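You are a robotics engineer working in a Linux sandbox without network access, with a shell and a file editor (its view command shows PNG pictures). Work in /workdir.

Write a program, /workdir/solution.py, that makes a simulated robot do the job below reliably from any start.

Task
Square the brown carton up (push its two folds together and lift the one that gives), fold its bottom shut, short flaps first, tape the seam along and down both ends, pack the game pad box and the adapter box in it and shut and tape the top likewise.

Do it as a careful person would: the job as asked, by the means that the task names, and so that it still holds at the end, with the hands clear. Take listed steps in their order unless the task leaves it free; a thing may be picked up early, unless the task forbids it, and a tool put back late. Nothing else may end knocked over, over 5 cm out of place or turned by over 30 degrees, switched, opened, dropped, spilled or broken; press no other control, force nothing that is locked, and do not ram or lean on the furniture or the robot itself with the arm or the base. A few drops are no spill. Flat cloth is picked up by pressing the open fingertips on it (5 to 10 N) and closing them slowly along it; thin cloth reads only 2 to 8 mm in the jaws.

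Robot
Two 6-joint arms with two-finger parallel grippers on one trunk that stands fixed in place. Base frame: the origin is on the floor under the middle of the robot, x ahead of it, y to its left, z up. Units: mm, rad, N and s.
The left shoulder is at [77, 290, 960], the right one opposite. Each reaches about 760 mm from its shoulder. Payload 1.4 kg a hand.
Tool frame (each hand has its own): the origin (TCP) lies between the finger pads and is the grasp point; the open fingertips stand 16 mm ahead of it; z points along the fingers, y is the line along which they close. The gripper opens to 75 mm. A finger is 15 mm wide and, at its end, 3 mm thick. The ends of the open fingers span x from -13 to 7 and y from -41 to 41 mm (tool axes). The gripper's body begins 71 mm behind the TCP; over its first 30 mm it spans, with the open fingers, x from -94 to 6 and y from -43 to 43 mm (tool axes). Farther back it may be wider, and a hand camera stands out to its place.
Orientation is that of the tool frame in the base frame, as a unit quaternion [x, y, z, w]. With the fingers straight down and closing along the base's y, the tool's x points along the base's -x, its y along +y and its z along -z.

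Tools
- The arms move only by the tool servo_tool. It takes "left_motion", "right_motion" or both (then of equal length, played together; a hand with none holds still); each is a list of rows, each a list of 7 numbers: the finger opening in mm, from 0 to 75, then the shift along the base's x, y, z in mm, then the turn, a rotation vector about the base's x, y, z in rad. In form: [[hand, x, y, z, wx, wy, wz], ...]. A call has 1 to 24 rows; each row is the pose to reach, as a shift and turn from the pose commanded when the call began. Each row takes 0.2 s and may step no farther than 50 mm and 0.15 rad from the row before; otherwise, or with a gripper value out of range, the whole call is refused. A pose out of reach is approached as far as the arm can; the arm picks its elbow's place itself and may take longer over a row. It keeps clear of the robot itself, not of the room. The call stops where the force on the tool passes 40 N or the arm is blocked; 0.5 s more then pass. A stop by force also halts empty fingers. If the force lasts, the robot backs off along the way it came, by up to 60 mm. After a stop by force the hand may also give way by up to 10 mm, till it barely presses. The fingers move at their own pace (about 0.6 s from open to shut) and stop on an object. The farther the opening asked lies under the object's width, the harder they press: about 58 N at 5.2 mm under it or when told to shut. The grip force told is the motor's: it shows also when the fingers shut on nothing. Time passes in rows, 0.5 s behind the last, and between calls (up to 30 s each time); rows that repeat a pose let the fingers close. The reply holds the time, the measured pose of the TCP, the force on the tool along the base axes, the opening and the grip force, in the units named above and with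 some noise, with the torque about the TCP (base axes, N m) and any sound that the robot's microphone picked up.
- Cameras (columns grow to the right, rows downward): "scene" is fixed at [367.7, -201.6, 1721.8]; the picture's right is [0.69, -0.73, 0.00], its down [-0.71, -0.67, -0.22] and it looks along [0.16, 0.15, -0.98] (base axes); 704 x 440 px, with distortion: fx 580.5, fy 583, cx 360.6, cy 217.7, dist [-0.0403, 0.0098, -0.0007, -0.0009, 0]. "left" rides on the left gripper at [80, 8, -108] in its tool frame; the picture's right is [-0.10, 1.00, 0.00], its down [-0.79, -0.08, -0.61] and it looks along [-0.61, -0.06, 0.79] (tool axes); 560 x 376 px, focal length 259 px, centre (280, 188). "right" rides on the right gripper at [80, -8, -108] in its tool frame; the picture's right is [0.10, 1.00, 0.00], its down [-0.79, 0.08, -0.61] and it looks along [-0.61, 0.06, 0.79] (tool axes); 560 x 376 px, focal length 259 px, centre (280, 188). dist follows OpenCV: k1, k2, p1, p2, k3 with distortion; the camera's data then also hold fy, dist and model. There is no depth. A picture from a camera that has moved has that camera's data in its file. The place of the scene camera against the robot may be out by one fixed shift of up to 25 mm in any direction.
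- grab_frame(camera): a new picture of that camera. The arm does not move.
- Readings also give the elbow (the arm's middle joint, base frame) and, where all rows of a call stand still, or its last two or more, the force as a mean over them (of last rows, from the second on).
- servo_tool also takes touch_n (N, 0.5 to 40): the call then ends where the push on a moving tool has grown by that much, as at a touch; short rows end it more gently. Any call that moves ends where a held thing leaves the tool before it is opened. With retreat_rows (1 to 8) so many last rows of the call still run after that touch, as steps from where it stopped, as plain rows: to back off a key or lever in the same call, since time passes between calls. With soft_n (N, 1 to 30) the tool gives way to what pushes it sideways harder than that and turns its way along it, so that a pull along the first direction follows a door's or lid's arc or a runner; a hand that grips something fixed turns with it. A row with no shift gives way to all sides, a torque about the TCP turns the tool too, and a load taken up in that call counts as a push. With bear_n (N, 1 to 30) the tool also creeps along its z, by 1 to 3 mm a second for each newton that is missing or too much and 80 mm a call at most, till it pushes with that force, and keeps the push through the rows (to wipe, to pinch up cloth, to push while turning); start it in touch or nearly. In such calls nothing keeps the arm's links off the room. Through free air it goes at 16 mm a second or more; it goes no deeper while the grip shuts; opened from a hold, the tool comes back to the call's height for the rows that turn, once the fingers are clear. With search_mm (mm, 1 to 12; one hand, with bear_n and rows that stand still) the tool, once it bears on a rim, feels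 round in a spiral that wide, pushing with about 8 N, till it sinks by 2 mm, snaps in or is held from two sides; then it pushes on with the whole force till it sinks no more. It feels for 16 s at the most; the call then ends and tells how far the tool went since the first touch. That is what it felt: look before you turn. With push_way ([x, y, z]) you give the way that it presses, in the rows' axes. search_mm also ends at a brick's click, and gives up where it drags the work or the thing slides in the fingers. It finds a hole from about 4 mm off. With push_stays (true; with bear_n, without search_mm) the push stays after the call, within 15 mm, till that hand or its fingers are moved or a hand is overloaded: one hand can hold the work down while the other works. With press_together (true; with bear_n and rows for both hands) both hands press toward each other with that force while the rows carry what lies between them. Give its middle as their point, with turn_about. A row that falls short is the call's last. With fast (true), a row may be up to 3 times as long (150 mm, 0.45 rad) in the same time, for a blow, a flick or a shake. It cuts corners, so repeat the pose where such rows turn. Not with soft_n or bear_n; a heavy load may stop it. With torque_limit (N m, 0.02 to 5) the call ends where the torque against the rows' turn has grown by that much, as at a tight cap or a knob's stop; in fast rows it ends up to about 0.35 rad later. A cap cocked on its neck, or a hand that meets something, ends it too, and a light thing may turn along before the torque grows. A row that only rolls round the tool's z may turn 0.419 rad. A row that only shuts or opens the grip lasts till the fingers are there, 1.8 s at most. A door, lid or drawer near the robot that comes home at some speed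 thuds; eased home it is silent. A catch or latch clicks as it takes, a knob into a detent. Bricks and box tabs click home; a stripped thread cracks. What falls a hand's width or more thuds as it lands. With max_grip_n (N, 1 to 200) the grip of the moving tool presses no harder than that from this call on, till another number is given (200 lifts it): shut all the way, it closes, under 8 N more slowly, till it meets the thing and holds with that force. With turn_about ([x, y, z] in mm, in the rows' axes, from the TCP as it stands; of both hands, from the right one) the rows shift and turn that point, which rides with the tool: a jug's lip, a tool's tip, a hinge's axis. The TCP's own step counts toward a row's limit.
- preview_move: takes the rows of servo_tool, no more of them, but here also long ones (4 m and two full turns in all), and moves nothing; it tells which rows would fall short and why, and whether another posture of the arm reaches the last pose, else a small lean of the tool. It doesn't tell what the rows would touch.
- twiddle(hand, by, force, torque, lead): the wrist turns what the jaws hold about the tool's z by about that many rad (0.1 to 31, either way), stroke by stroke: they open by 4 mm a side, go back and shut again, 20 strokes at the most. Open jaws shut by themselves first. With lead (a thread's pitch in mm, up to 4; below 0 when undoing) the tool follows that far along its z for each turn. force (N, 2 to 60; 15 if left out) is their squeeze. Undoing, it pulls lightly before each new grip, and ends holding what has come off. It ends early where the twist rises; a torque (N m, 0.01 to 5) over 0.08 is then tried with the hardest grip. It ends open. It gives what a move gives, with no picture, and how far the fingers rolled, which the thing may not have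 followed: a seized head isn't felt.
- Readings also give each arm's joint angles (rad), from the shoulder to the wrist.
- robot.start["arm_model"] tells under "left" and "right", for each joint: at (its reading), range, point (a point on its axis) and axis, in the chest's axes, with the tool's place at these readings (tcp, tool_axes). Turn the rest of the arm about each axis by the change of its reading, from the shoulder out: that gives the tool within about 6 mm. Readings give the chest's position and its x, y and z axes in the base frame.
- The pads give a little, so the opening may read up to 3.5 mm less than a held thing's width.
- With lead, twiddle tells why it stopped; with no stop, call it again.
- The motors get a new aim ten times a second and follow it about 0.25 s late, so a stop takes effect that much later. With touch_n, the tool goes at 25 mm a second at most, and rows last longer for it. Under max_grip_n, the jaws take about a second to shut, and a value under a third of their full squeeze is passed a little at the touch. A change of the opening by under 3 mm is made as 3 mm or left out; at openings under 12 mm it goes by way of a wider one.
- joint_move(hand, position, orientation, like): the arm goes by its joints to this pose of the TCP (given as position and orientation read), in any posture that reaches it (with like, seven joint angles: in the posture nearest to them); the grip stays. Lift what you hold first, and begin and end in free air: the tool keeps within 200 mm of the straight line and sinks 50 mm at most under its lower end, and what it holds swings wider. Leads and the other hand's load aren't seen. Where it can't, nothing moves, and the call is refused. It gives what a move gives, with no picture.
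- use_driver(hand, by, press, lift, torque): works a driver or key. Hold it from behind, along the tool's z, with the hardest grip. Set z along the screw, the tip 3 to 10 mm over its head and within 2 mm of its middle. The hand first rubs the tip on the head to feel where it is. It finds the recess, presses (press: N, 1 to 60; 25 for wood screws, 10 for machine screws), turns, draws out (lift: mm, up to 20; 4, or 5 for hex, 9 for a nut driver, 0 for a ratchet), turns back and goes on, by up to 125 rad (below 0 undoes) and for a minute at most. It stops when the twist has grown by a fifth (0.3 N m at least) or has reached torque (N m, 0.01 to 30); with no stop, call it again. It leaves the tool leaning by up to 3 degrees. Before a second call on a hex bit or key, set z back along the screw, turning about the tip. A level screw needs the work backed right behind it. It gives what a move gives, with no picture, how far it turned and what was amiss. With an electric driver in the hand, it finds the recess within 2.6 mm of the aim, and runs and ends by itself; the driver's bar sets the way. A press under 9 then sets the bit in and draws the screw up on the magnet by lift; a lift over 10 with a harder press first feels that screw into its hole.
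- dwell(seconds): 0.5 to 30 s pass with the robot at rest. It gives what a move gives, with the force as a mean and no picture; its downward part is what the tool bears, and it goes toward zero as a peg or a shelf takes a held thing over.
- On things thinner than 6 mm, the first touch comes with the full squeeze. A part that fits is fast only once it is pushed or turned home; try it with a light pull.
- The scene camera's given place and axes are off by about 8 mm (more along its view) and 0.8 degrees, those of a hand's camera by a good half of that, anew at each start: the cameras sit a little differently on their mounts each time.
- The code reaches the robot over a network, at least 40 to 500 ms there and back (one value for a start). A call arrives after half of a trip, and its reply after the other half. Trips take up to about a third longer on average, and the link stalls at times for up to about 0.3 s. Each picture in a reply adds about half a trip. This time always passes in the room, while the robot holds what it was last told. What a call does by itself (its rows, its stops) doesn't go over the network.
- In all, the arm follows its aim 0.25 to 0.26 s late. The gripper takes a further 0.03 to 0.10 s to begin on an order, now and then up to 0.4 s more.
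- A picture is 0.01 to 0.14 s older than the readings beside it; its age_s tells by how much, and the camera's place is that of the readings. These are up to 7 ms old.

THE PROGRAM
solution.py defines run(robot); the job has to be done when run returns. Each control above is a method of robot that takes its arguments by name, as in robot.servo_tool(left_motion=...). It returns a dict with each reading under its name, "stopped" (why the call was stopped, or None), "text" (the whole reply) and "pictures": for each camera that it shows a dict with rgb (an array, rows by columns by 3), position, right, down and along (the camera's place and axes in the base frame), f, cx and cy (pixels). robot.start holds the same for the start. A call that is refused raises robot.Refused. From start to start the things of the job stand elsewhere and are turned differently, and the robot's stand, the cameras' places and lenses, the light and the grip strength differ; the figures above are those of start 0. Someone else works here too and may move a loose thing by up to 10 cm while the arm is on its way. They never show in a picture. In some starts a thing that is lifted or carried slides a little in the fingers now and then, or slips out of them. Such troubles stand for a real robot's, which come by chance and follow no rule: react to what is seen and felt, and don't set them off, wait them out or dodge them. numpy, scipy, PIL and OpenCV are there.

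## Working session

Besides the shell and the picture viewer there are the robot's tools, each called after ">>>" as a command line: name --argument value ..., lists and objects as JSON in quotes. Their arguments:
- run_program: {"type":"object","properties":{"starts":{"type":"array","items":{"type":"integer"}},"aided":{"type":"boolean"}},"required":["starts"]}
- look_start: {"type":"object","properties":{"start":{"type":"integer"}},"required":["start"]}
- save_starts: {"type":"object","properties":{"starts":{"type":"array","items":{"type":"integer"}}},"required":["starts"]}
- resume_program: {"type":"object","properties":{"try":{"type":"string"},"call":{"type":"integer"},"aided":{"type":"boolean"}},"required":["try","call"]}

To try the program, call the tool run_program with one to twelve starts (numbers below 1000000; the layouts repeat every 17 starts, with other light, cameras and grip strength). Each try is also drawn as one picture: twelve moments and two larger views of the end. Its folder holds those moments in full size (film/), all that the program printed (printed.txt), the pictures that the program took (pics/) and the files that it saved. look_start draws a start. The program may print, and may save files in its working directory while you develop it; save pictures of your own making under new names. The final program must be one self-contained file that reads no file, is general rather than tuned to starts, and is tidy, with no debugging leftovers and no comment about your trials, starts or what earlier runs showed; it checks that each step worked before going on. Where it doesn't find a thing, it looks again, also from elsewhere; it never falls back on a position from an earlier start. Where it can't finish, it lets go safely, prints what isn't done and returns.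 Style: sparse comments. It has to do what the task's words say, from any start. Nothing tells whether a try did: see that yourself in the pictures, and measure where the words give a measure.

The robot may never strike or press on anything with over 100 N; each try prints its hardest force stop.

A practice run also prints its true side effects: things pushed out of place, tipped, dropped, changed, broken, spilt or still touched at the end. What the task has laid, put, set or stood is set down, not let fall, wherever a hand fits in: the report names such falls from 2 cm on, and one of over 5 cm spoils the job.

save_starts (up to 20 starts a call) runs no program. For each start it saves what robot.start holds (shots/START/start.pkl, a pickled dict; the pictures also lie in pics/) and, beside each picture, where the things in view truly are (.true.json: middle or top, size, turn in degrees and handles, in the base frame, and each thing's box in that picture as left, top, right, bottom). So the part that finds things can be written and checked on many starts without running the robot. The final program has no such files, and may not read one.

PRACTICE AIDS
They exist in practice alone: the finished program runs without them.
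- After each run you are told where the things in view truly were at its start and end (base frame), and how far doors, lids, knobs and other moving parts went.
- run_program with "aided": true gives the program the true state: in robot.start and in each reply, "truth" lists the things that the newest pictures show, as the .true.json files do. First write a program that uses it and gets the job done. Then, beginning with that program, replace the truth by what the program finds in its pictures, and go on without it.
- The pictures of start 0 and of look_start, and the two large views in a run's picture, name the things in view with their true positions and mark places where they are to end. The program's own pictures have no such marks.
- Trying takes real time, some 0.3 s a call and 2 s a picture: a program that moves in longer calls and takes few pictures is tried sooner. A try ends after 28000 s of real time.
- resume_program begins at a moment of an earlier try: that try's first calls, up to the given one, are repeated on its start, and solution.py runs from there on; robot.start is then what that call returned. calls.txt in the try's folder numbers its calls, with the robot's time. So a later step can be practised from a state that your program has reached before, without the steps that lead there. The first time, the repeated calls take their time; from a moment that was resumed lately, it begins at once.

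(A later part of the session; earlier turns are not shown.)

>>> run_program --starts '[141,172,300,301,302,303,304,305,306,307,308,309]' --aided true

```text
start 141: the program ran to its end; ended at 1140 s after 522 calls; force stops 0; side effects: none; picture: runs/068_start141/film.png
truly, at the start (base frame, mm): brown carton middle [394.0, -104.0, 742.0], turned -111.0 degrees; game pad box middle [360.0, 179.0, 760.0], turned -94.0 degrees; brown carton inside top [353.0, -88.0, 823.0], turned -111.0 degrees; adapter box middle [364.0, 284.0, 765.0], turned -97.0 degrees; brown carton front bottom flap middle [309.0, -71.0, 742.0], turned to 0.0 degrees (shut 90.0, open 0.0); brown carton left bottom flap middle [324.0, -44.0, 748.0], turned to 0.0 degrees (shut 90.0, open 0.0); brown carton back bottom flap middle [251.0, -220.0, 751.0], turned to 0.0 degrees (shut 90.0, open 0.0); brown carton left wall middle [405.0, -76.0, 748.0], turned to 2.0 degrees (shut 90.0, open 0.0); brown carton right bottom flap middle [243.0, -249.0, 745.0], turned to -0.0 degrees (shut 90.0, open 0.0); brown carton back wall middle [336.0, -253.0, 751.0], turned to 178.0 degrees (shut 90.0, open 0.0); brown carton right wall middle [325.0, -281.0, 745.0], turned to 2.0 degrees (shut 90.0, open 0.0); brown carton left top flap middle [487.0, -108.0, 748.0], turned to 0.0 degrees (shut 90.0, open 0.0); brown carton front top flap middle [479.0, -137.0, 742.0], turned to 0.0 degrees (shut 90.0, open 0.0); brown carton back top flap middle [421.0, -286.0, 751.0], turned to 0.0 degrees (shut 90.0, open 0.0); brown carton right top flap middle [406.0, -313.0, 745.0], turned to -0.0 degrees (shut 90.0, open 0.0)
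truly, at the end (base frame, mm): brown carton middle [487.0, 1.0, 792.0], turned -27.0 degrees; red tape gun middle [385.0, -488.0, 769.0], turned 17.0 degrees; brown carton left wall middle [353.0, -22.0, 792.0], turned to 87.6 degrees (shut 90.0, open 0.0); brown carton left top flap middle [390.0, -39.0, 839.0], turned to 90.0 degrees (shut 90.0, open 0.0); brown carton front top flap middle [468.0, -35.0, 843.0], turned to 90.3 degrees (shut 90.0, open 0.0); brown carton back wall middle [418.0, -147.0, 792.0], turned to 92.4 degrees (shut 90.0, open 0.0); brown carton back top flap middle [437.0, -111.0, 843.0], turned to 90.3 degrees (shut 90.0, open 0.0); brown carton left bottom flap middle [390.0, -39.0, 745.0], turned to 89.7 degrees (shut 90.0, open 0.0)
truly, parts that move: brown carton front bottom flap turns from 90 (shut) to 0 (open) degrees: 0 at the start, -3.2 to 90.3 on the way, 90 at the end; brown carton left bottom flap turns from 90 (shut) to 0 (open) degrees: 0 at the start, -0.1 to 152.2 on the way, 89.7 at the end; brown carton back bottom flap turns from 90 (shut) to 0 (open) degrees: 0 at the start, -4.5 to 90.4 on the way, 90 at the end; brown carton left wall turns from 90 (shut) to 0 (open) degrees: 2 at the start, 2 to 135 on the way, 87.6 at the end; brown carton right bottom flap turns from 90 (shut) to 0 (open) degrees: -0 at the start, -0 to 152.1 on the way, 89.7 at the end; brown carton back wall turns from 90 (shut) to 0 (open) degrees: 178 at the start, 45 to 178 on the way, 92.4 at the end; brown carton right wall turns from 90 (shut) to 0 (open) degrees: 2 at the start, 2 to 135 on the way, 87.6 at the end; brown carton left top flap turns from 90 (shut) to 0 (open) degrees: 0 at the start, 0 to 107.9 on the way, 90 at the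 end

start 172: the program ran to its end; ended at 1074 s after 529 calls; force stops 0; side effects: none; picture: runs/068_start172/film.png
truly, at the start (base frame, mm): brown carton middle [281.0, -117.0, 742.0], turned -57.0 degrees; game pad box middle [389.0, 94.0, 760.0], turned -101.0 degrees; brown carton inside top [243.0, -141.0, 823.0], turned -57.0 degrees; adapter box middle [331.0, 220.0, 765.0], turned -74.0 degrees; brown carton back wall middle [367.0, -251.0, 751.0], turned to 178.0 degrees (shut 90.0, open 0.0); brown carton back top flap middle [444.0, -202.0, 751.0], turned to 0.0 degrees (shut 90.0, open 0.0); brown carton right wall middle [384.0, -277.0, 745.0], turned to 2.0 degrees (shut 90.0, open 0.0); brown carton left wall middle [264.0, -92.0, 748.0], turned to 2.0 degrees (shut 90.0, open 0.0); brown carton front top flap middle [357.0, -67.0, 742.0], turned to 0.0 degrees (shut 90.0, open 0.0); brown carton right top flap middle [457.0, -229.0, 745.0], turned to -0.0 degrees (shut 90.0, open 0.0); brown carton back bottom flap middle [291.0, -301.0, 751.0], turned to 0.0 degrees (shut 90.0, open 0.0); brown carton left top flap middle [338.0, -44.0, 748.0], turned to 0.0 degrees (shut 90.0, open 0.0); brown carton front bottom flap middle [204.0, -166.0, 742.0], turned to 0.0 degrees (shut 90.0, open 0.0); brown carton right bottom flap middle [310.0, -324.0, 745.0], turned to -0.0 degrees (shut 90.0, open 0.0); brown carton left bottom flap middle [191.0, -139.0, 748.0], turned to 0.0 degrees (shut 90.0, open 0.0); red tape gun middle [332.0, -498.0, 769.0], turned 5.0 degrees
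truly, at the end (base frame, mm): brown carton middle [474.0, -54.0, 792.0], turned -28.0 degrees; red tape gun middle [332.0, -497.0, 769.0], turned 5.0 degrees; brown carton back wall middle [402.0, -201.0, 792.0], turned to 92.4 degrees (shut 90.0, open 0.0); brown carton back top flap middle [422.0, -165.0, 843.0], turned to 90.2 degrees (shut 90.0, open 0.0); brown carton left top flap middle [376.0, -92.0, 839.0], turned to 90.0 degrees (shut 90.0, open 0.0); brown carton left wall middle [340.0, -74.0, 792.0], turned to 87.6 degrees (shut 90.0, open 0.0); brown carton right top flap middle [500.0, -162.0, 838.0], turned to 92.0 degrees (shut 90.0, open 0.0); brown carton front top flap middle [455.0, -90.0, 843.0], turned to 90.3 degrees (shut 90.0, open 0.0); brown carton left bottom flap middle [376.0, -92.0, 745.0], turned to 89.7 degrees (shut 90.0, open 0.0)
truly, parts that move: brown carton back wall turns from 90 (shut) to 0 (open) degrees: 178 at the start, 45 to 178 on the way, 92.4 at the end; brown carton back top flap turns from 90 (shut) to 0 (open) degrees: 0 at the start, -4.6 to 90.3 on the way, 90.2 at the end; brown carton right wall turns from 90 (shut) to 0 (open) degrees: 2 at the start, 2 to 135 on the way, 87.6 at the end; brown carton left wall turns from 90 (shut) to 0 (open) degrees: 2 at the start, 2 to 135 on the way, 87.6 at the end; brown carton front top flap turns from 90 (shut) to 0 (open) degrees: 0 at the start, 0 to 90.3 on the way, 90.3 at the end; brown carton right top flap turns from 90 (shut) to 0 (open) degrees: -0 at the start, -1.5 to 152 on the way, 92 at the end; brown carton back bottom flap turns from 90 (shut) to 0 (open) degrees: 0 at the start, -5.6 to 90.4 on the way, 90 at the end; brown carton left top flap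 turns from 90 (shut) to 0 (open) degrees: 0 at the start, 0 to 110.3 on the way, 90 at the end

start 300: the program ran to its end; ended at 696 s after 374 calls; force stops 0; side effects: none; picture: runs/068_start300/film.png
truly, at the start (base frame, mm): brown carton middle [440.0, -67.0, 742.0], turned -92.0 degrees; game pad box middle [469.0, 110.0, 760.0], turned -77.0 degrees; brown carton inside top [396.0, -66.0, 823.0], turned -92.0 degrees; adapter box middle [440.0, 219.0, 765.0], turned -79.0 degrees; brown carton back bottom flap middle [344.0, -224.0, 751.0], turned to 0.0 degrees (shut 90.0, open 0.0); brown carton front bottom flap middle [349.0, -64.0, 742.0], turned to 0.0 degrees (shut 90.0, open 0.0); brown carton left bottom flap middle [354.0, -34.0, 748.0], turned to 0.0 degrees (shut 90.0, open 0.0); brown carton back wall middle [435.0, -227.0, 751.0], turned to 178.0 degrees (shut 90.0, open 0.0); brown carton left wall middle [441.0, -37.0, 748.0], turned to 2.0 degrees (shut 90.0, open 0.0); brown carton back top flap middle [527.0, -230.0, 751.0], turned to 0.0 degrees (shut 90.0, open 0.0); brown carton front top flap middle [531.0, -70.0, 742.0], turned to 0.0 degrees (shut 90.0, open 0.0); brown carton left top flap middle [528.0, -40.0, 748.0], turned to 0.0 degrees (shut 90.0, open 0.0)
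truly, at the end (base frame, mm): brown carton middle [420.0, -171.0, 871.0], turned -26.0 degrees; game pad box middle [469.0, 110.0, 760.0], turned -77.0 degrees; brown carton inside top [456.0, -98.0, 916.0], turned -26.0 degrees; adapter box middle [440.0, 219.0, 765.0], turned -79.0 degrees; brown carton front bottom flap middle [438.0, -135.0, 922.0], turned to 90.3 degrees (shut 90.0, open 0.0); brown carton left wall middle [359.0, -50.0, 871.0], turned to 87.6 degrees (shut 90.0, open 0.0); brown carton front top flap middle [421.0, -170.0, 780.0], turned to 2.1 degrees (shut 90.0, open 0.0); brown carton left bottom flap middle [395.0, -69.0, 917.0], turned to 91.5 degrees (shut 90.0, open 0.0); brown carton left top flap middle [359.0, -50.0, 784.0], turned to 0.8 degrees (shut 90.0, open 0.0); brown carton right bottom flap middle [524.0, -129.0, 917.0], turned to 91.7 degrees (shut 90.0, open 0.0); brown carton back wall middle [498.0, -27.0, 871.0], turned to 92.4 degrees (shut 90.0, open 0.0); brown carton back bottom flap middle [480.0, -64.0, 922.0], turned to 90.3 degrees (shut 90.0, open 0.0)
truly, parts that move: brown carton back bottom flap turns from 90 (shut) to 0 (open) degrees: 0 at the start, -5.8 to 90.3 on the way, 90.3 at the end; brown carton front bottom flap turns from 90 (shut) to 0 (open) degrees: 0 at the start, -2.9 to 90.3 on the way, 90.3 at the end; brown carton left bottom flap turns from 90 (shut) to 0 (open) degrees: 0 at the start, -0.1 to 151.6 on the way, 91.5 at the end; brown carton back wall turns from 90 (shut) to 0 (open) degrees: 178 at the start, 45 to 178 on the way, 92.4 at the end; brown carton left wall turns from 90 (shut) to 0 (open) degrees: 2 at the start, 2 to 135 on the way, 87.6 at the end; brown carton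 back top flap turns from 90 (shut) to 0 (open) degrees: 0 at the start, -0.9 to 9.9 on the way, 1.6 at the end; brown carton front top flap turns from 90 (shut) to 0 (open) degrees: 0 at the start, 0 to 4.5 on the way, 2.1 at the end; brown carton left top flap turns from 90 (shut) to 0 (open) degrees: 0 at the start, 0 to 2.4 on the way, 0.8 at the end
Trying to seal: tape is missing on the left end.
Trying to seal: the move was stopped (stopped in row 24 (right hand): the held thing left the tool; the commanded pose is now the measured one).
Trying to seal: the hands have no room for their work.
Trying to seal: the hands have no room for their work.
Trying to seal: the hands have no room for their work.

start 301: the program ran to its end; ended at 966 s after 489 calls; force stops 0; side effects: none; picture: runs/068_start301/film.png
truly, at the start (base frame, mm): brown carton middle [410.0, -13.0, 742.0], turned -101.0 degrees; game pad box middle [417.0, 156.0, 760.0], turned -94.0 degrees; brown carton inside top [366.0, -5.0, 823.0], turned -101.0 degrees; adapter box middle [393.0, 307.0, 765.0], turned -97.0 degrees; red tape gun middle [383.0, -457.0, 769.0], turned 15.0 degrees; brown carton right bottom flap middle [288.0, -184.0, 745.0], turned to -0.0 degrees (shut 90.0, open 0.0); brown carton right wall middle [374.0, -200.0, 745.0], turned to 2.0 degrees (shut 90.0, open 0.0); brown carton left bottom flap middle [329.0, 33.0, 748.0], turned to 0.0 degrees (shut 90.0, open 0.0); brown carton back wall middle [380.0, -170.0, 751.0], turned to 178.0 degrees (shut 90.0, open 0.0); brown carton back bottom flap middle [290.0, -153.0, 751.0], turned to 0.0 degrees (shut 90.0, open 0.0); brown carton right top flap middle [460.0, -216.0, 745.0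], turned to -0.0 degrees (shut 90.0, open 0.0); brown carton left wall middle [415.0, 16.0, 748.0], turned to 2.0 degrees (shut 90.0, open 0.0); brown carton front bottom flap middle [320.0, 4.0, 742.0], turned to 0.0 degrees (shut 90.0, open 0.0); brown carton back top flap middle [470.0, -187.0, 751.0], turned to 0.0 degrees (shut 90.0, open 0.0); brown carton left top flap middle [501.0, 0.0, 748.0], turned to 0.0 degrees (shut 90.0, open 0.0); brown carton front top flap middle [500.0, -30.0, 742.0], turned to 0.0 degrees (shut 90.0, open 0.0)
truly, at the end (base frame, mm): brown carton middle [462.0, -8.0, 792.0], turned -28.0 degrees; red tape gun middle [384.0, -460.0, 769.0], turned 15.0 degrees; brown carton back wall middle [392.0, -156.0, 792.0], turned to 92.4 degrees (shut 90.0, open 0.0); brown carton back top flap middle [411.0, -120.0, 843.0], turned to 90.2 degrees (shut 90.0, open 0.0); brown carton left wall middle [328.0, -30.0, 792.0], turned to 87.6 degrees (shut 90.0, open 0.0); brown carton left top flap middle [365.0, -47.0, 839.0], turned to 90.0 degrees (shut 90.0, open 0.0); brown carton front top flap middle [443.0, -44.0, 843.0], turned to 90.3 degrees (shut 90.0, open 0.0); brown carton right top flap middle [489.0, -116.0, 838.0], turned to 91.6 degrees (shut 90.0, open 0.0); brown carton back bottom flap middle [411.0, -120.0, 742.0], turned to 90.0 degrees (shut 90.0, open 0.0)
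truly, parts that move: brown carton right bottom flap turns from 90 (shut) to 0 (open) degrees: -0 at the start, -0 to 151.8 on the way, 89.7 at the end; brown carton right wall turns from 90 (shut) to 0 (open) degrees: 2 at the start, 2 to 92.6 on the way, 87.6 at the end; brown carton left bottom flap turns from 90 (shut) to 0 (open) degrees: 0 at the start, -0.1 to 151.5 on the way, 89.7 at the end; brown carton back wall turns from 90 (shut) to 0 (open) degrees: 178 at the start, 45 to 178 on the way, 92.4 at the end; brown carton back bottom flap turns from 90 (shut) to 0 (open) degrees: 0 at the start, -6.1 to 90.4 on the way, 90 at the end; brown carton right top flap turns from 90 (shut) to 0 (open) degrees: -0 at the start, -0 to 151.4 on the way, 91.6 at the end; brown carton left wall turns from 90 (shut) to 0 (open) degrees: 2 at the start, 2 to 135 on the way, 87.6 at the end; brown carton front bottom flap turns from 90 (shut) to 0 (open) degrees: 0 at the start, -2.5 to 90.3 on the way, 90 at the end

start 302: the program ran to its end; ended at 992 s after 491 calls; force stops 0; side effects: none; picture: runs/068_start302/film.png
truly, at the start (base frame, mm): brown carton middle [447.0, -14.0, 742.0], turned -74.0 degrees; game pad box middle [410.0, 184.0, 760.0], turned -103.0 degrees; brown carton inside top [404.0, -27.0, 823.0], turned -74.0 degrees; adapter box middle [472.0, 278.0, 765.0], turned -94.0 degrees; brown carton left bottom flap middle [355.0, -10.0, 748.0], turned to 0.0 degrees (shut 90.0, open 0.0); brown carton front bottom flap middle [359.0, -40.0, 742.0], turned to 0.0 degrees (shut 90.0, open 0.0); brown carton back bottom flap middle [404.0, -193.0, 751.0], turned to 0.0 degrees (shut 90.0, open 0.0); brown carton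 left wall middle [439.0, 15.0, 748.0], turned to 2.0 degrees (shut 90.0, open 0.0); brown carton back wall middle [492.0, -168.0, 751.0], turned to 178.0 degrees (shut 90.0, open 0.0); brown carton left top flap middle [523.0, 39.0, 748.0], turned to 0.0 degrees (shut 90.0, open 0.0); brown carton front top flap middle [535.0, 11.0, 742.0], turned to 0.0 degrees (shut 90.0, open 0.0); brown carton back top flap middle [579.0, -142.0, 751.0], turned to 0.0 degrees (shut 90.0, open 0.0)
truly, at the end (base frame, mm): brown carton middle [493.0, -3.0, 792.0], turned -28.0 degrees; red tape gun middle [442.0, -434.0, 769.0], turned -7.0 degrees; brown carton back wall middle [422.0, -150.0, 792.0], turned to 92.4 degrees (shut 90.0, open 0.0); brown carton left wall middle [359.0, -24.0, 792.0], turned to 87.6 degrees (shut 90.0, open 0.0); brown carton left top flap middle [395.0, -42.0, 839.0], turned to 90.0 degrees (shut 90.0, open 0.0); brown carton back top flap middle [441.0, -114.0, 843.0], turned to 90.2 degrees (shut 90.0, open 0.0); brown carton front top flap middle [474.0, -39.0, 843.0], turned to 90.3 degrees (shut 90.0, open 0.0)
truly, parts that move: brown carton left bottom flap turns from 90 (shut) to 0 (open) degrees: 0 at the start, -0.1 to 152.3 on the way, 89.7 at the end; brown carton front bottom flap turns from 90 (shut) to 0 (open) degrees: 0 at the start, -2.6 to 90.3 on the way, 90 at the end; brown carton back bottom flap turns from 90 (shut) to 0 (open) degrees: 0 at the start, -5.7 to 90.4 on the way, 90 at the end; brown carton left wall turns from 90 (shut) to 0 (open) degrees: 2 at the start, 2 to 135 on the way, 87.6 at the end; brown carton back wall turns from 90 (shut) to 0 (open) degrees: 178 at the start, 45 to 178 on the way,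 92.4 at the end; brown carton left top flap turns from 90 (shut) to 0 (open) degrees: 0 at the start, 0 to 112 on the way, 90 at the end; brown carton front top flap turns from 90 (shut) to 0 (open) degrees: 0 at the start, 0 to 90.3 on the way, 90.3 at the end; brown carton back top flap turns from 90 (shut) to 0 (open) degrees: 0 at the start, -3.6 to 90.3 on the way, 90.2 at the end

start 303: the program ran to its end; ended at 1284 s after 577 calls; force stops 0; side effects: none; picture: runs/068_start303/film.png
truly, at the start (base frame, mm): brown carton middle [440.0, -85.0, 742.0], turned -90.0 degrees; game pad box middle [450.0, 125.0, 760.0], turned -90.0 degrees; brown carton inside top [395.0, -85.0, 823.0], turned -90.0 degrees; adapter box middle [450.0, 220.0, 765.0], turned -90.0 degrees; brown carton front bottom flap middle [349.0, -85.0, 742.0], turned to 0.0 degrees (shut 90.0, open 0.0); brown carton left bottom flap middle [353.0, -55.0, 748.0], turned to 0.0 degrees (shut 90.0, open 0.0); brown carton back bottom flap middle [349.0, -245.0, 751.0], turned to 0.0 degrees (shut 90.0, open 0.0); brown carton left wall middle [440.0, -55.0, 748.0], turned to 2.0 degrees (shut 90.0, open 0.0); brown carton back wall middle [440.0, -245.0, 751.0], turned to 178.0 degrees (shut 90.0, open 0.0); brown carton left top flap middle [527.0, -55.0, 748.0], turned to 0.0 degrees (shut 90.0, open 0.0); brown carton front top flap middle [531.0, -85.0, 742.0], turned to 0.0 degrees (shut 90.0, open 0.0); brown carton back top flap middle [531.0, -245.0, 751.0], turned to 0.0 degrees (shut 90.0, open 0.0); red tape gun middle [460.0, -495.0, 769.0], turned 0.0 degrees
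truly, at the end (base frame, mm): brown carton middle [489.0, -5.0, 792.0], turned -27.0 degrees; red tape gun middle [461.0, -498.0, 769.0], turned 0.0 degrees; brown carton back wall middle [421.0, -154.0, 792.0], turned to 92.4 degrees (shut 90.0, open 0.0); brown carton back top flap middle [440.0, -117.0, 843.0], turned to 90.2 degrees (shut 90.0, open 0.0); brown carton left wall middle [355.0, -29.0, 792.0], turned to 87.6 degrees (shut 90.0, open 0.0); brown carton left top flap middle [392.0, -46.0, 839.0], turned to 90.0 degrees (shut 90.0, open 0.0); brown carton front top flap middle [471.0, -41.0, 843.0], turned to 90.3 degrees (shut 90.0, open 0.0)
truly, parts that move: brown carton front bottom flap turns from 90 (shut) to 0 (open) degrees: 0 at the start, -2.6 to 90.4 on the way, 90 at the end; brown carton left bottom flap turns from 90 (shut) to 0 (open) degrees: 0 at the start, -0.1 to 152.2 on the way, 89.7 at the end; brown carton back bottom flap turns from 90 (shut) to 0 (open) degrees: 0 at the start, -6 to 90.4 on the way, 90 at the end; brown carton left wall turns from 90 (shut) to 0 (open) degrees: 2 at the start, 2 to 135 on the way, 87.6 at the end; brown carton back wall turns from 90 (shut) to 0 (open) degrees: 178 at the start, 45 to 178 on the way, 92.4 at the end; brown carton left top flap turns from 90 (shut) to 0 (open) degrees: 0 at the start, 0 to 103.9 on the way, 90 at the end; brown carton front top flap turns from 90 (shut) to 0 (open) degrees: 0 at the start, 0 to 90.3 on the way, 90.3 at the end; brown carton back top flap turns from 90 (shut) to 0 (open) degrees: 0 at the start, -4.4 to 90.3 on the way, 90.2 at the end
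Trying to seal: tape is missing on the right end.

start 304: the program ran to its end; ended at 922 s after 465 calls; force stops 0; side effects: none; picture: runs/068_start304/film.png
truly, at the start (base frame, mm): brown carton middle [440.0, -85.0, 742.0], turned -90.0 degrees; game pad box middle [450.0, 125.0, 760.0], turned -90.0 degrees; brown carton inside top [395.0, -85.0, 823.0], turned -90.0 degrees; adapter box middle [450.0, 220.0, 765.0], turned -90.0 degrees; brown carton front bottom flap middle [349.0, -85.0, 742.0], turned to 0.0 degrees (shut 90.0, open 0.0); brown carton left bottom flap middle [353.0, -55.0, 748.0], turned to 0.0 degrees (shut 90.0, open 0.0); brown carton back bottom flap middle [349.0, -245.0, 751.0], turned to 0.0 degrees (shut 90.0, open 0.0); brown carton left wall middle [440.0, -55.0, 748.0], turned to 2.0 degrees (shut 90.0, open 0.0); brown carton back wall middle [440.0, -245.0, 751.0], turned to 178.0 degrees (shut 90.0, open 0.0); brown carton left top flap middle [527.0, -55.0, 748.0], turned to 0.0 degrees (shut 90.0, open 0.0); brown carton front top flap middle [531.0, -85.0, 742.0], turned to 0.0 degrees (shut 90.0, open 0.0); brown carton back top flap middle [531.0, -245.0, 751.0], turned to 0.0 degrees (shut 90.0, open 0.0)
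truly, at the end (base frame, mm): brown carton middle [484.0, 2.0, 792.0], turned -28.0 degrees; red tape gun middle [455.0, -494.0, 769.0], turned 0.0 degrees; brown carton left wall middle [349.0, -20.0, 792.0], turned to 87.6 degrees (shut 90.0, open 0.0); brown carton back wall middle [413.0, -145.0, 792.0], turned to 92.4 degrees (shut 90.0, open 0.0); brown carton left top flap middle [386.0, -37.0, 839.0], turned to 90.0 degrees (shut 90.0, open 0.0); brown carton back top flap middle [432.0, -109.0, 843.0], turned to 90.2 degrees (shut 90.0, open 0.0); brown carton front top flap middle [465.0, -34.0, 843.0], turned to 90.3 degrees (shut 90.0, open 0.0)
truly, parts that move: brown carton front bottom flap turns from 90 (shut) to 0 (open) degrees: 0 at the start, -2.8 to 90.3 on the way, 90 at the end; brown carton left bottom flap turns from 90 (shut) to 0 (open) degrees: 0 at the start, -0.1 to 152 on the way, 89.7 at the end; brown carton back bottom flap turns from 90 (shut) to 0 (open) degrees: 0 at the start, -6 to 90.4 on the way, 90 at the end; brown carton left wall turns from 90 (shut) to 0 (open) degrees: 2 at the start, 2 to 135 on the way, 87.6 at the end; brown carton back wall turns from 90 (shut) to 0 (open) degrees: 178 at the start, 45 to 178 on the way, 92.4 at the end; brown carton left top flap turns from 90 (shut) to 0 (open) degrees: 0 at the start, 0 to 108.9 on the way, 90 at the end; brown carton front top flap turns from 90 (shut) to 0 (open) degrees: 0 at the start, 0 to 90.3 on the way, 90.3 at the end; brown carton back top flap turns from 90 (shut) to 0 (open) degrees: 0 at the start, -4.2 to 90.3 on the way, 90.2 at the end

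start 305: the program ran to its end; ended at 951 s after 493 calls; force stops 0; side effects: none; picture: runs/068_start305/film.png
truly, at the start (base frame, mm): brown carton middle [440.0, -85.0, 742.0], turned -90.0 degrees; game pad box middle [450.0, 125.0, 760.0], turned -90.0 degrees; brown carton inside top [395.0, -85.0, 823.0], turned -90.0 degrees; adapter box middle [450.0, 220.0, 765.0], turned -90.0 degrees; brown carton front bottom flap middle [349.0, -85.0, 742.0], turned to 0.0 degrees (shut 90.0, open 0.0); brown carton left bottom flap middle [353.0, -55.0, 748.0], turned to 0.0 degrees (shut 90.0, open 0.0); brown carton back bottom flap middle [349.0, -245.0, 751.0], turned to 0.0 degrees (shut 90.0, open 0.0); brown carton left wall middle [440.0, -55.0, 748.0], turned to 2.0 degrees (shut 90.0, open 0.0); brown carton back wall middle [440.0, -245.0, 751.0], turned to 178.0 degrees (shut 90.0, open 0.0); brown carton left top flap middle [527.0, -55.0, 748.0], turned to 0.0 degrees (shut 90.0, open 0.0); brown carton front top flap middle [531.0, -85.0, 742.0], turned to 0.0 degrees (shut 90.0, open 0.0); brown carton back top flap middle [531.0, -245.0, 751.0], turned to 0.0 degrees (shut 90.0, open 0.0); red tape gun middle [460.0, -495.0, 769.0], turned 0.0 degrees
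truly, at the end (base frame, mm): brown carton middle [491.0, -5.0, 792.0], turned -28.0 degrees; red tape gun middle [459.0, -497.0, 769.0], turned -1.0 degrees; brown carton back wall middle [420.0, -153.0, 792.0], turned to 92.4 degrees (shut 90.0, open 0.0); brown carton back top flap middle [439.0, -117.0, 843.0], turned to 90.2 degrees (shut 90.0, open 0.0); brown carton left wall middle [356.0, -27.0, 792.0], turned to 87.6 degrees (shut 90.0, open 0.0); brown carton left top flap middle [393.0, -44.0, 839.0], turned to 90.0 degrees (shut 90.0, open 0.0); brown carton front top flap middle [472.0, -41.0, 843.0], turned to 90.3 degrees (shut 90.0, open 0.0)
truly, parts that move: brown carton front bottom flap turns from 90 (shut) to 0 (open) degrees: 0 at the start, -2.6 to 90.3 on the way, 90 at the end; brown carton left bottom flap turns from 90 (shut) to 0 (open) degrees: 0 at the start, -0.1 to 152.3 on the way, 89.7 at the end; brown carton back bottom flap turns from 90 (shut) to 0 (open) degrees: 0 at the start, -6.7 to 90.4 on the way, 90 at the end; brown carton left wall turns from 90 (shut) to 0 (open) degrees: 2 at the start, 2 to 135 on the way, 87.6 at the end; brown carton back wall turns from 90 (shut) to 0 (open) degrees: 178 at the start, 45 to 178 on the way, 92.4 at the end; brown carton left top flap turns from 90 (shut) to 0 (open) degrees: 0 at the start, 0 to 109 on the way, 90 at the end; brown carton front top flap turns from 90 (shut) to 0 (open) degrees: 0 at the start, 0 to 90.3 on the way, 90.3 at the end; brown carton back top flap turns from 90 (shut) to 0 (open) degrees: 0 at the start, -4.1 to 90.3 on the way, 90.2 at the end

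start 306: the program ran to its end; ended at 1251 s after 508 calls; force stops 0; side effects: none; picture: runs/068_start306/film.png
truly, at the start (base frame, mm): brown carton middle [490.0, -85.0, 742.0], turned -90.0 degrees; game pad box middle [500.0, 125.0, 760.0], turned -90.0 degrees; brown carton inside top [445.0, -85.0, 823.0], turned -90.0 degrees; adapter box middle [500.0, 220.0, 765.0], turned -90.0 degrees; brown carton left bottom flap middle [403.0, -55.0, 748.0], turned to 0.0 degrees (shut 90.0, open 0.0); brown carton front bottom flap middle [399.0, -85.0, 742.0], turned to 0.0 degrees (shut 90.0, open 0.0); brown carton back bottom flap middle [399.0, -245.0, 751.0], turned to 0.0 degrees (shut 90.0, open 0.0); brown carton left wall middle [490.0, -55.0, 748.0], turned to 2.0 degrees (shut 90.0, open 0.0); brown carton back wall middle [490.0, -245.0, 751.0], turned to 178.0 degrees (shut 90.0, open 0.0); brown carton left top flap middle [577.0, -55.0, 748.0], turned to 0.0 degrees (shut 90.0, open 0.0); brown carton front top flap middle [581.0, -85.0, 742.0], turned to 0.0 degrees (shut 90.0, open 0.0); brown carton back top flap middle [581.0, -245.0, 751.0], turned to 0.0 degrees (shut 90.0, open 0.0)
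truly, at the end (base frame, mm): brown carton middle [467.0, -7.0, 792.0], turned -28.0 degrees; brown carton back wall middle [397.0, -155.0, 792.0], turned to 92.4 degrees (shut 90.0, open 0.0); brown carton back top flap middle [415.0, -119.0, 843.0], turned to 90.2 degrees (shut 90.0, open 0.0); brown carton left wall middle [332.0, -29.0, 792.0], turned to 87.6 degrees (shut 90.0, open 0.0); brown carton left top flap middle [369.0, -46.0, 839.0], turned to 90.0 degrees (shut 90.0, open 0.0); red tape gun middle [506.0, -497.0, 769.0], turned 0.0 degrees; brown carton front top flap middle [448.0, -43.0, 843.0], turned to 90.3 degrees (shut 90.0, open 0.0); brown carton left bottom flap middle [369.0, -46.0, 745.0], turned to 89.7 degrees (shut 90.0, open 0.0); brown carton back bottom flap middle [415.0, -119.0, 742.0], turned to 90.0 degrees (shut 90.0, open 0.0); brown carton right top flap middle [494.0, -115.0, 838.0], turned to 91.9 degrees (shut 90.0, open 0.0)
truly, parts that move: brown carton left bottom flap turns from 90 (shut) to 0 (open) degrees: 0 at the start, -0.1 to 152.2 on the way, 89.7 at the end; brown carton front bottom flap turns from 90 (shut) to 0 (open) degrees: 0 at the start, -2.5 to 90.4 on the way, 90 at the end; brown carton back bottom flap turns from 90 (shut) to 0 (open) degrees: 0 at the start, -6.1 to 90.4 on the way, 90 at the end; brown carton left wall turns from 90 (shut) to 0 (open) degrees: 2 at the start, 2 to 135 on the way, 87.6 at the end; brown carton back wall turns from 90 (shut) to 0 (open) degrees: 178 at the start, 45 to 178 on the way, 92.4 at the end; brown carton left top flap turns from 90 (shut) to 0 (open) degrees: 0 at the start, 0 to 109.6 on the way, 90 at the end; brown carton front top flap turns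 from 90 (shut) to 0 (open) degrees: 0 at the start, 0 to 90.3 on the way, 90.3 at the end; brown carton back top flap turns from 90 (shut) to 0 (open) degrees: 0 at the start, -4.2 to 90.3 on the way, 90.2 at the end

start 307: the program ran to its end; ended at 968 s after 502 calls; force stops 0; side effects: none; picture: runs/068_start307/film.png
truly, at the start (base frame, mm): brown carton middle [480.0, -84.0, 742.0], turned -104.0 degrees; game pad box middle [502.0, 101.0, 760.0], turned -109.0 degrees; brown carton inside top [436.0, -74.0, 823.0], turned -104.0 degrees; adapter box middle [533.0, 203.0, 765.0], turned -94.0 degrees; brown carton back bottom flap middle [353.0, -218.0, 751.0], turned to 0.0 degrees (shut 90.0, open 0.0); brown carton back wall middle [442.0, -240.0, 751.0], turned to 178.0 degrees (shut 90.0, open 0.0); brown carton front bottom flap middle [391.0, -63.0, 742.0], turned to 0.0 degrees (shut 90.0, open 0.0); brown carton left bottom flap middle [402.0, -34.0, 748.0], turned to 0.0 degrees (shut 90.0, open 0.0); brown carton left wall middle [487.0, -55.0, 748.0], turned to 2.0 degrees (shut 90.0, open 0.0); brown carton back top flap middle [530.0, -261.0, 751.0], turned to 0.0 degrees (shut 90.0, open 0.0); brown carton front top flap middle [569.0, -106.0, 742.0], turned to 0.0 degrees (shut 90.0, open 0.0); brown carton left top flap middle [572.0, -76.0, 748.0], turned to 0.0 degrees (shut 90.0, open 0.0); red tape gun middle [502.0, -482.0, 769.0], turned 15.0 degrees
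truly, at the end (base frame, mm): brown carton middle [483.0, -10.0, 792.0], turned -28.0 degrees; brown carton back wall middle [411.0, -158.0, 792.0], turned to 92.4 degrees (shut 90.0, open 0.0); brown carton left wall middle [348.0, -32.0, 792.0], turned to 87.6 degrees (shut 90.0, open 0.0); brown carton back top flap middle [430.0, -122.0, 843.0], turned to 90.2 degrees (shut 90.0, open 0.0); brown carton left top flap middle [385.0, -49.0, 839.0], turned to 90.0 degrees (shut 90.0, open 0.0); red tape gun middle [498.0, -484.0, 769.0], turned 15.0 degrees; brown carton front top flap middle [463.0, -46.0, 843.0], turned to 90.3 degrees (shut 90.0, open 0.0)
truly, parts that move: brown carton back bottom flap turns from 90 (shut) to 0 (open) degrees: 0 at the start, -6.2 to 90.4 on the way, 90 at the end; brown carton back wall turns from 90 (shut) to 0 (open) degrees: 178 at the start, 45 to 178 on the way, 92.4 at the end; brown carton front bottom flap turns from 90 (shut) to 0 (open) degrees: 0 at the start, -2.6 to 90.3 on the way, 90 at the end; brown carton left bottom flap turns from 90 (shut) to 0 (open) degrees: 0 at the start, -0.1 to 151.9 on the way, 89.7 at the end; brown carton left wall turns from 90 (shut) to 0 (open) degrees: 2 at the start, 2 to 135 on the way, 87.6 at the end; brown carton back top flap turns from 90 (shut) to 0 (open) degrees: 0 at the start, -4.4 to 90.3 on the way, 90.2 at the end; brown carton front top flap turns from 90 (shut) to 0 (open) degrees: 0 at the start, 0 to 90.3 on the way, 90.3 at the end; brown carton left top flap turns from 90 (shut) to 0 (open) degrees: 0 at the start, 0 to 104.8 on the way, 90 at the end

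start 308: the program ran to its end; ended at 1078 s after 544 calls; force stops 1, the hardest at 40 N; side effects: none; picture: runs/068_start308/film.png
truly, at the start (base frame, mm): brown carton middle [281.0, -117.0, 742.0], turned -57.0 degrees; game pad box middle [389.0, 94.0, 760.0], turned -101.0 degrees; brown carton inside top [243.0, -141.0, 823.0], turned -57.0 degrees; adapter box middle [331.0, 220.0, 765.0], turned -74.0 degrees; brown carton left wall middle [264.0, -92.0, 748.0], turned to 2.0 degrees (shut 90.0, open 0.0); brown carton left top flap middle [338.0, -44.0, 748.0], turned to 0.0 degrees (shut 90.0, open 0.0); brown carton left bottom flap middle [191.0, -139.0, 748.0], turned to 0.0 degrees (shut 90.0, open 0.0); brown carton front bottom flap middle [204.0, -166.0, 742.0], turned to 0.0 degrees (shut 90.0, open 0.0); brown carton front top flap middle [357.0, -67.0, 742.0], turned to 0.0 degrees (shut 90.0, open 0.0); brown carton back wall middle [367.0, -251.0, 751.0], turned to 178.0 degrees (shut 90.0, open 0.0); brown carton back bottom flap middle [291.0, -301.0, 751.0], turned to 0.0 degrees (shut 90.0, open 0.0); brown carton back top flap middle [444.0, -202.0, 751.0], turned to 0.0 degrees (shut 90.0, open 0.0); red tape gun middle [332.0, -498.0, 769.0], turned 5.0 degrees; leaflet middle [708.0, -180.0, 873.0], turned -73.0 degrees
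truly, at the end (base frame, mm): brown carton middle [474.0, -47.0, 792.0], turned -28.0 degrees; red tape gun middle [334.0, -499.0, 769.0], turned 5.0 degrees; brown carton back wall middle [402.0, -194.0, 792.0], turned to 92.4 degrees (shut 90.0, open 0.0); brown carton back top flap middle [421.0, -158.0, 843.0], turned to 90.2 degrees (shut 90.0, open 0.0); brown carton left top flap middle [376.0, -85.0, 839.0], turned to 90.0 degrees (shut 90.0, open 0.0); brown carton left wall middle [340.0, -67.0, 792.0], turned to 87.6 degrees (shut 90.0, open 0.0); brown carton right top flap middle [500.0, -156.0, 838.0], turned to 92.1 degrees (shut 90.0, open 0.0); brown carton front top flap middle [455.0, -83.0, 843.0], turned to 90.3 degrees (shut 90.0, open 0.0)
truly, parts that move: brown carton left wall turns from 90 (shut) to 0 (open) degrees: 2 at the start, 2 to 135 on the way, 87.6 at the end; brown carton left top flap turns from 90 (shut) to 0 (open) degrees: 0 at the start, 0 to 110 on the way, 90 at the end; brown carton left bottom flap turns from 90 (shut) to 0 (open) degrees: 0 at the start, -0.1 to 152.5 on the way, 89.7 at the end; brown carton front bottom flap turns from 90 (shut) to 0 (open) degrees: 0 at the start, -2.6 to 90.3 on the way, 90 at the end; brown carton front top flap turns from 90 (shut) to 0 (open) degrees: 0 at the start, 0 to 90.3 on the way, 90.3 at the end; brown carton back wall turns from 90 (shut) to 0 (open) degrees: 178 at the start, 45 to 178 on the way, 92.4 at the end; brown carton back bottom flap turns from 90 (shut) to 0 (open) degrees: 0 at the start, -5.7 to 90.4 on the way, 90 at the end; brown carton back top flap turns from 90 (shut) to 0 (open) degrees: 0 at the start, -4.8 to 90.3 on the way, 90.2 at the end
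Trying to adapter: the move was stopped (stopped in row 7 (left hand): the held thing left the tool; the commanded pose is now the measured one).
Trying to adapter: a hand is not free.

start 309: the program ran to its end; ended at 1056 s after 563 calls; force stops 0; side effects: none; picture: runs/068_start309/film.png
truly, at the start (base frame, mm): brown carton middle [425.0, -120.0, 742.0], turned -74.0 degrees; game pad box middle [461.0, 101.0, 760.0], turned -97.0 degrees; brown carton inside top [382.0, -132.0, 823.0], turned -74.0 degrees; adapter box middle [456.0, 256.0, 765.0], turned -78.0 degrees; brown carton front bottom flap middle [337.0, -144.0, 742.0], turned to 0.0 degrees (shut 90.0, open 0.0); brown carton left bottom flap middle [333.0, -114.0, 748.0], turned to 0.0 degrees (shut 90.0, open 0.0); brown carton left wall middle [417.0, -91.0, 748.0], turned to 2.0 degrees (shut 90.0, open 0.0); brown carton back bottom flap middle [380.0, -298.0, 751.0], turned to 0.0 degrees (shut 90.0, open 0.0); brown carton back wall middle [468.0, -274.0, 751.0], turned to 178.0 degrees (shut 90.0, open 0.0); brown carton left top flap middle [502.0, -67.0, 748.0], turned to 0.0 degrees (shut 90.0, open 0.0); brown carton front top flap middle [513.0, -95.0, 742.0], turned to 0.0 degrees (shut 90.0, open 0.0); brown carton back top flap middle [556.0, -249.0, 751.0], turned to 0.0 degrees (shut 90.0, open 0.0); red tape gun middle [442.0, -482.0, 769.0], turned 13.0 degrees
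truly, at the end (base frame, mm): brown carton middle [492.0, -11.0, 792.0], turned -27.0 degrees; red tape gun middle [439.0, -482.0, 769.0], turned 12.0 degrees; brown carton back wall middle [422.0, -159.0, 792.0], turned to 92.4 degrees (shut 90.0, open 0.0); brown carton left wall middle [358.0, -33.0, 792.0], turned to 87.6 degrees (shut 90.0, open 0.0); brown carton left top flap middle [395.0, -51.0, 839.0], turned to 90.0 degrees (shut 90.0, open 0.0); brown carton back top flap middle [441.0, -123.0, 843.0], turned to 90.2 degrees (shut 90.0, open 0.0); brown carton front top flap middle [473.0, -47.0, 843.0], turned to 90.3 degrees (shut 90.0, open 0.0)
truly, parts that move: brown carton front bottom flap turns from 90 (shut) to 0 (open) degrees: 0 at the start, -2.6 to 90.3 on the way, 90 at the end; brown carton left bottom flap turns from 90 (shut) to 0 (open) degrees: 0 at the start, -0.1 to 152.5 on the way, 89.7 at the end; brown carton left wall turns from 90 (shut) to 0 (open) degrees: 2 at the start, 2 to 135 on the way, 87.6 at the end; brown carton back bottom flap turns from 90 (shut) to 0 (open) degrees: 0 at the start, -5 to 90.4 on the way, 90 at the end; brown carton back wall turns from 90 (shut) to 0 (open) degrees: 178 at the start, 45 to 178 on the way, 92.4 at the end; brown carton left top flap turns from 90 (shut) to 0 (open) degrees: 0 at the start, 0 to 106 on the way, 90 at the end; brown carton front top flap turns from 90 (shut) to 0 (open) degrees: 0 at the start, 0 to 90.3 on the way, 90.3 at the end; brown carton back top flap turns from 90 (shut) to 0 (open) degrees: 0 at the start, -4.4 to 90.3 on the way, 90.2 at the end
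Trying to pad: the game pad box has been moved.
Trying to adapter: the move was stopped (stopped in row 5 (left hand): the held thing left the tool; the commanded pose is now the measured one).
```

```bash
cd /workdir; ./D 68; N=110 W=175 ./L 68 300 seal | sed -n '/@sight/,$p' | grep -v "^  #" | head -100
```

```text
## 141 edge 184.0 == end call 522 t 1140
## 172 edge 144.0 == end call 529 t 1074
## 300 edge 240.0 == seal call 124 t 228
       255 tape is missing on the left end. | seal
   seal SLIP 317   -> ([778, -475, 768], 179, 177)
       334 the hands have no room for their work. | easiest < above < approach < haul < hand < fetch
## 301 edge 208.0 == end call 489 t 966
## 302 edge 244.0 == end call 491 t 992
## 303 edge 248.0 == end call 577 t 1284
       247 tape is missing on the right end. | seal
## 304 edge 248.0 == end call 465 t 922
## 305 edge 236.0 == end call 493 t 951
## 306 edge 300.0 == end call 508 t 1250
## 307 edge 292.0 == end call 502 t 968
## 308 edge 148.0 == end call 544 t 1078
   adapter SLIP 331   -> ([321, 218, 765], -78, 0)
       344 a hand is not free. | 
## 309 edge 244.0 == end call 563 t 1056
       310 the game pad box has been moved. | confirm < lift < put_in < pack < pack_game_pad
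   adapter SLIP 356   -> ([447, 256, 765], -78, 0)
@sight [ 1.1 -1.2  6.1] [123  45]
@-143,-46 [  -0.7 -142.1  -45.8] [ 0.3 -0.2 -0.2] 0 
@-125,-46 [  -2.8 -124.6  -42.9] [ 0.8  6.7 -1.7] 0 
@-125,-12 [  -2.1 -120.   -15.6] [-0.1  6.3  0.3] 1 
@-119,16 [   3.9 -111.4   16.2] [-0.4  0.   0.3] 1 
@-104,14 [   1.4 -100.5   16.4] [ 0.2 -0.3 -2.8] 1 
@-68,16 [ -1.9 -79.5  21.9] [-0.2  1.  -8.6] 3 
@95,16 [-3.9 85.4 21.2] [-0.1  0.5 -8.9] 7 
@124,-10 [  1.3 129.5 -15.2] [ 0.8 -2.8 -0.7] 8 
@124,-11 [ -5.6 122.8 -16. ] [ 0.9 -6.9 -0.8] 8 
@124,-51 [ -4.1 123.6 -53.4] [ 1.  -7.4 -1.3] 8 
@124,-51 [ -6.8 121.4 -55.8] [ 0.5 -4.9 -0.9] 0 
@124,-51 [ -6.  119.9 -55.6] [-0.7 -3.7 -0.2] 1 SNAP
@132,-52 [  2.3 133.8 -51.3] [ 0.1 -0.2 -0.3] 1 SNAP
@160,-45 [  3.2 162.7 -45.4] [-0.8  0.3  0.6] 1 SNAP
@60,70 [ 0.5 62.3 71.2] [ 0.1 -0.2 -0.4] 1 SNAP
   locate carton ['scene'] [446.6 -98.8  63.   87.8  90.1  92.2  88.7  84.4] shown 0.97 bare 0.0 unsure [0.8 0.7 0.5] 131
   tape scene (-100, 5) [62 60 59 56 56 53 49 46 43 39 37]
   places left end 200
   locate carton ['left'] [450.1 -94.6  63.6  88.   90.1  92.2  88.7  84.4] shown 0.76 bare 0.0 unsure [4.1 3.3 2.3] 17
   tape left (113.0, -18) [-1  0  0  0]
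   locate carton ['left'] [ 450.  -101.4   62.3   87.1   90.1   92.2   88.7   84.3] shown 0.91 bare 0.0 unsure [1.  1.4 0.9] 79
   tape left (113.0, -18) [-2  0  2 -1]
   locate carton ['left'] [ 449.  -101.4   62.8   88.6   90.1   92.2   88.7   84.4] shown 0.89 bare 0.0 unsure [4.3 2.5 0.7] 54
   tape left (113.0, -18) [-2 -2  0  0]
PRINT 255 Trying to seal: tape is missing on the left end.
FAILED call 255 seal:require(bare is None, f"tape is missing 
   recentre left [ 0.1 -0.1 -0.1] [ 0.9 -0.4  0.5]
   recentre right [-0.2 -0.6  0.7] [ 0.5 -1.1  1.1]
  withdrawn 266 False
   locate tape gun ['scene'] [ 441.4 -496.8   53.4] shown 0.9 bare 0.0 unsure [1.3 1.9 1. ] 42
   locate carton ['scene'] [446.7 -98.8  63.1  88.   90.2  92.2  87.   84.4] shown 0.98 bare 0.0 unsure [0.8 0.7 0.5] 135
   locate carton ['scene'] [446.7 -98.8  63.1  88.   90.3  92.2  85.7  84.4] shown 0.98 bare 0.0 unsure [0.8 0.7 0.5] 135
   tape scene (-100, 5) [62 60 60 57 55 53 49 47 42 37 32]
   places left end 200
   locate carton ['left'] [451.1 -99.   64.   87.   90.4  92.2  85.7  85.6] shown 0.86 bare 0.0 unsure [1.4 2.2 1.7] 50
   tape left (113.0, -18) [-1 -1 -3  0]
   locate carton ['left'] [446.6 -99.9  63.2  87.8  90.3  92.2  85.7  84.4] shown 0.69 bare 0.0 unsure [2.9 5.  3. ] 41
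   tape left (113.0, -18) [ 0  1  0 -2]
   locate carton ['left'] [ 446.4 -100.3   63.4   86.8   90.2   92.2   85.7   84.4] shown 0.86 bare 0.0 unsure [0.6 0.5 0.3] 98
   tape left (113.0, -18) [-1  0 -2 -2]
   locate carton ['scene'] [445.9 -99.6  63.6  87.4  90.3  92.2  84.9  84.4] shown 0.65 bare 0.0 unsure [1.  1.  0.7] 92
straddle [-6.6 87.9 14.5]
   locate tape gun ['scene', 'right'] [ 444.7 -496.2   53.6] shown 0.85 bare 0.0 unsure [0.2 0.2 0.1] 189
   confirm tape gun 0.0
   lift tape gun [0.1 0.3 0.6]
   locate carton ['scene'] [ 446.1 -101.6   63.3   87.7   90.    92.2   88.8   84.4] shown 0.69 bare 0.0 unsure [1.  1.  0.7] 90
@-95,40 [  1.9 -92.7  39.3] [-0.2 -0.2  0.2] 1 SNAP
@sight [ 1.3 -0.2  6.5] [122  46]
@-143,-46 [   1.4 -138.8  -47.9] [-0.2 -0.2  0.3] 1 SNAP
@-125,-46 [  -2.7 -126.   -44.4] [ 0.3  7.1 -1.1] 1 
@-125,-12 [  -2.8 -118.1  -17.5] [-0.2  6.4  0.5] 2 
@-119,16 [   5.6 -110.4   16.5] [-0.6  0.   0.4] 2 
@-104,14 [  1.6 -97.3  12.5] [-0.2 -0.3 -2.2] 2 
@-68,16 [ -1.5 -76.7  18.1] [-0.6  1.1 -8. ] 4 
@95,16 [-2.6 87.6 18. ] [-1.1  1.  -7.7] 9 
```

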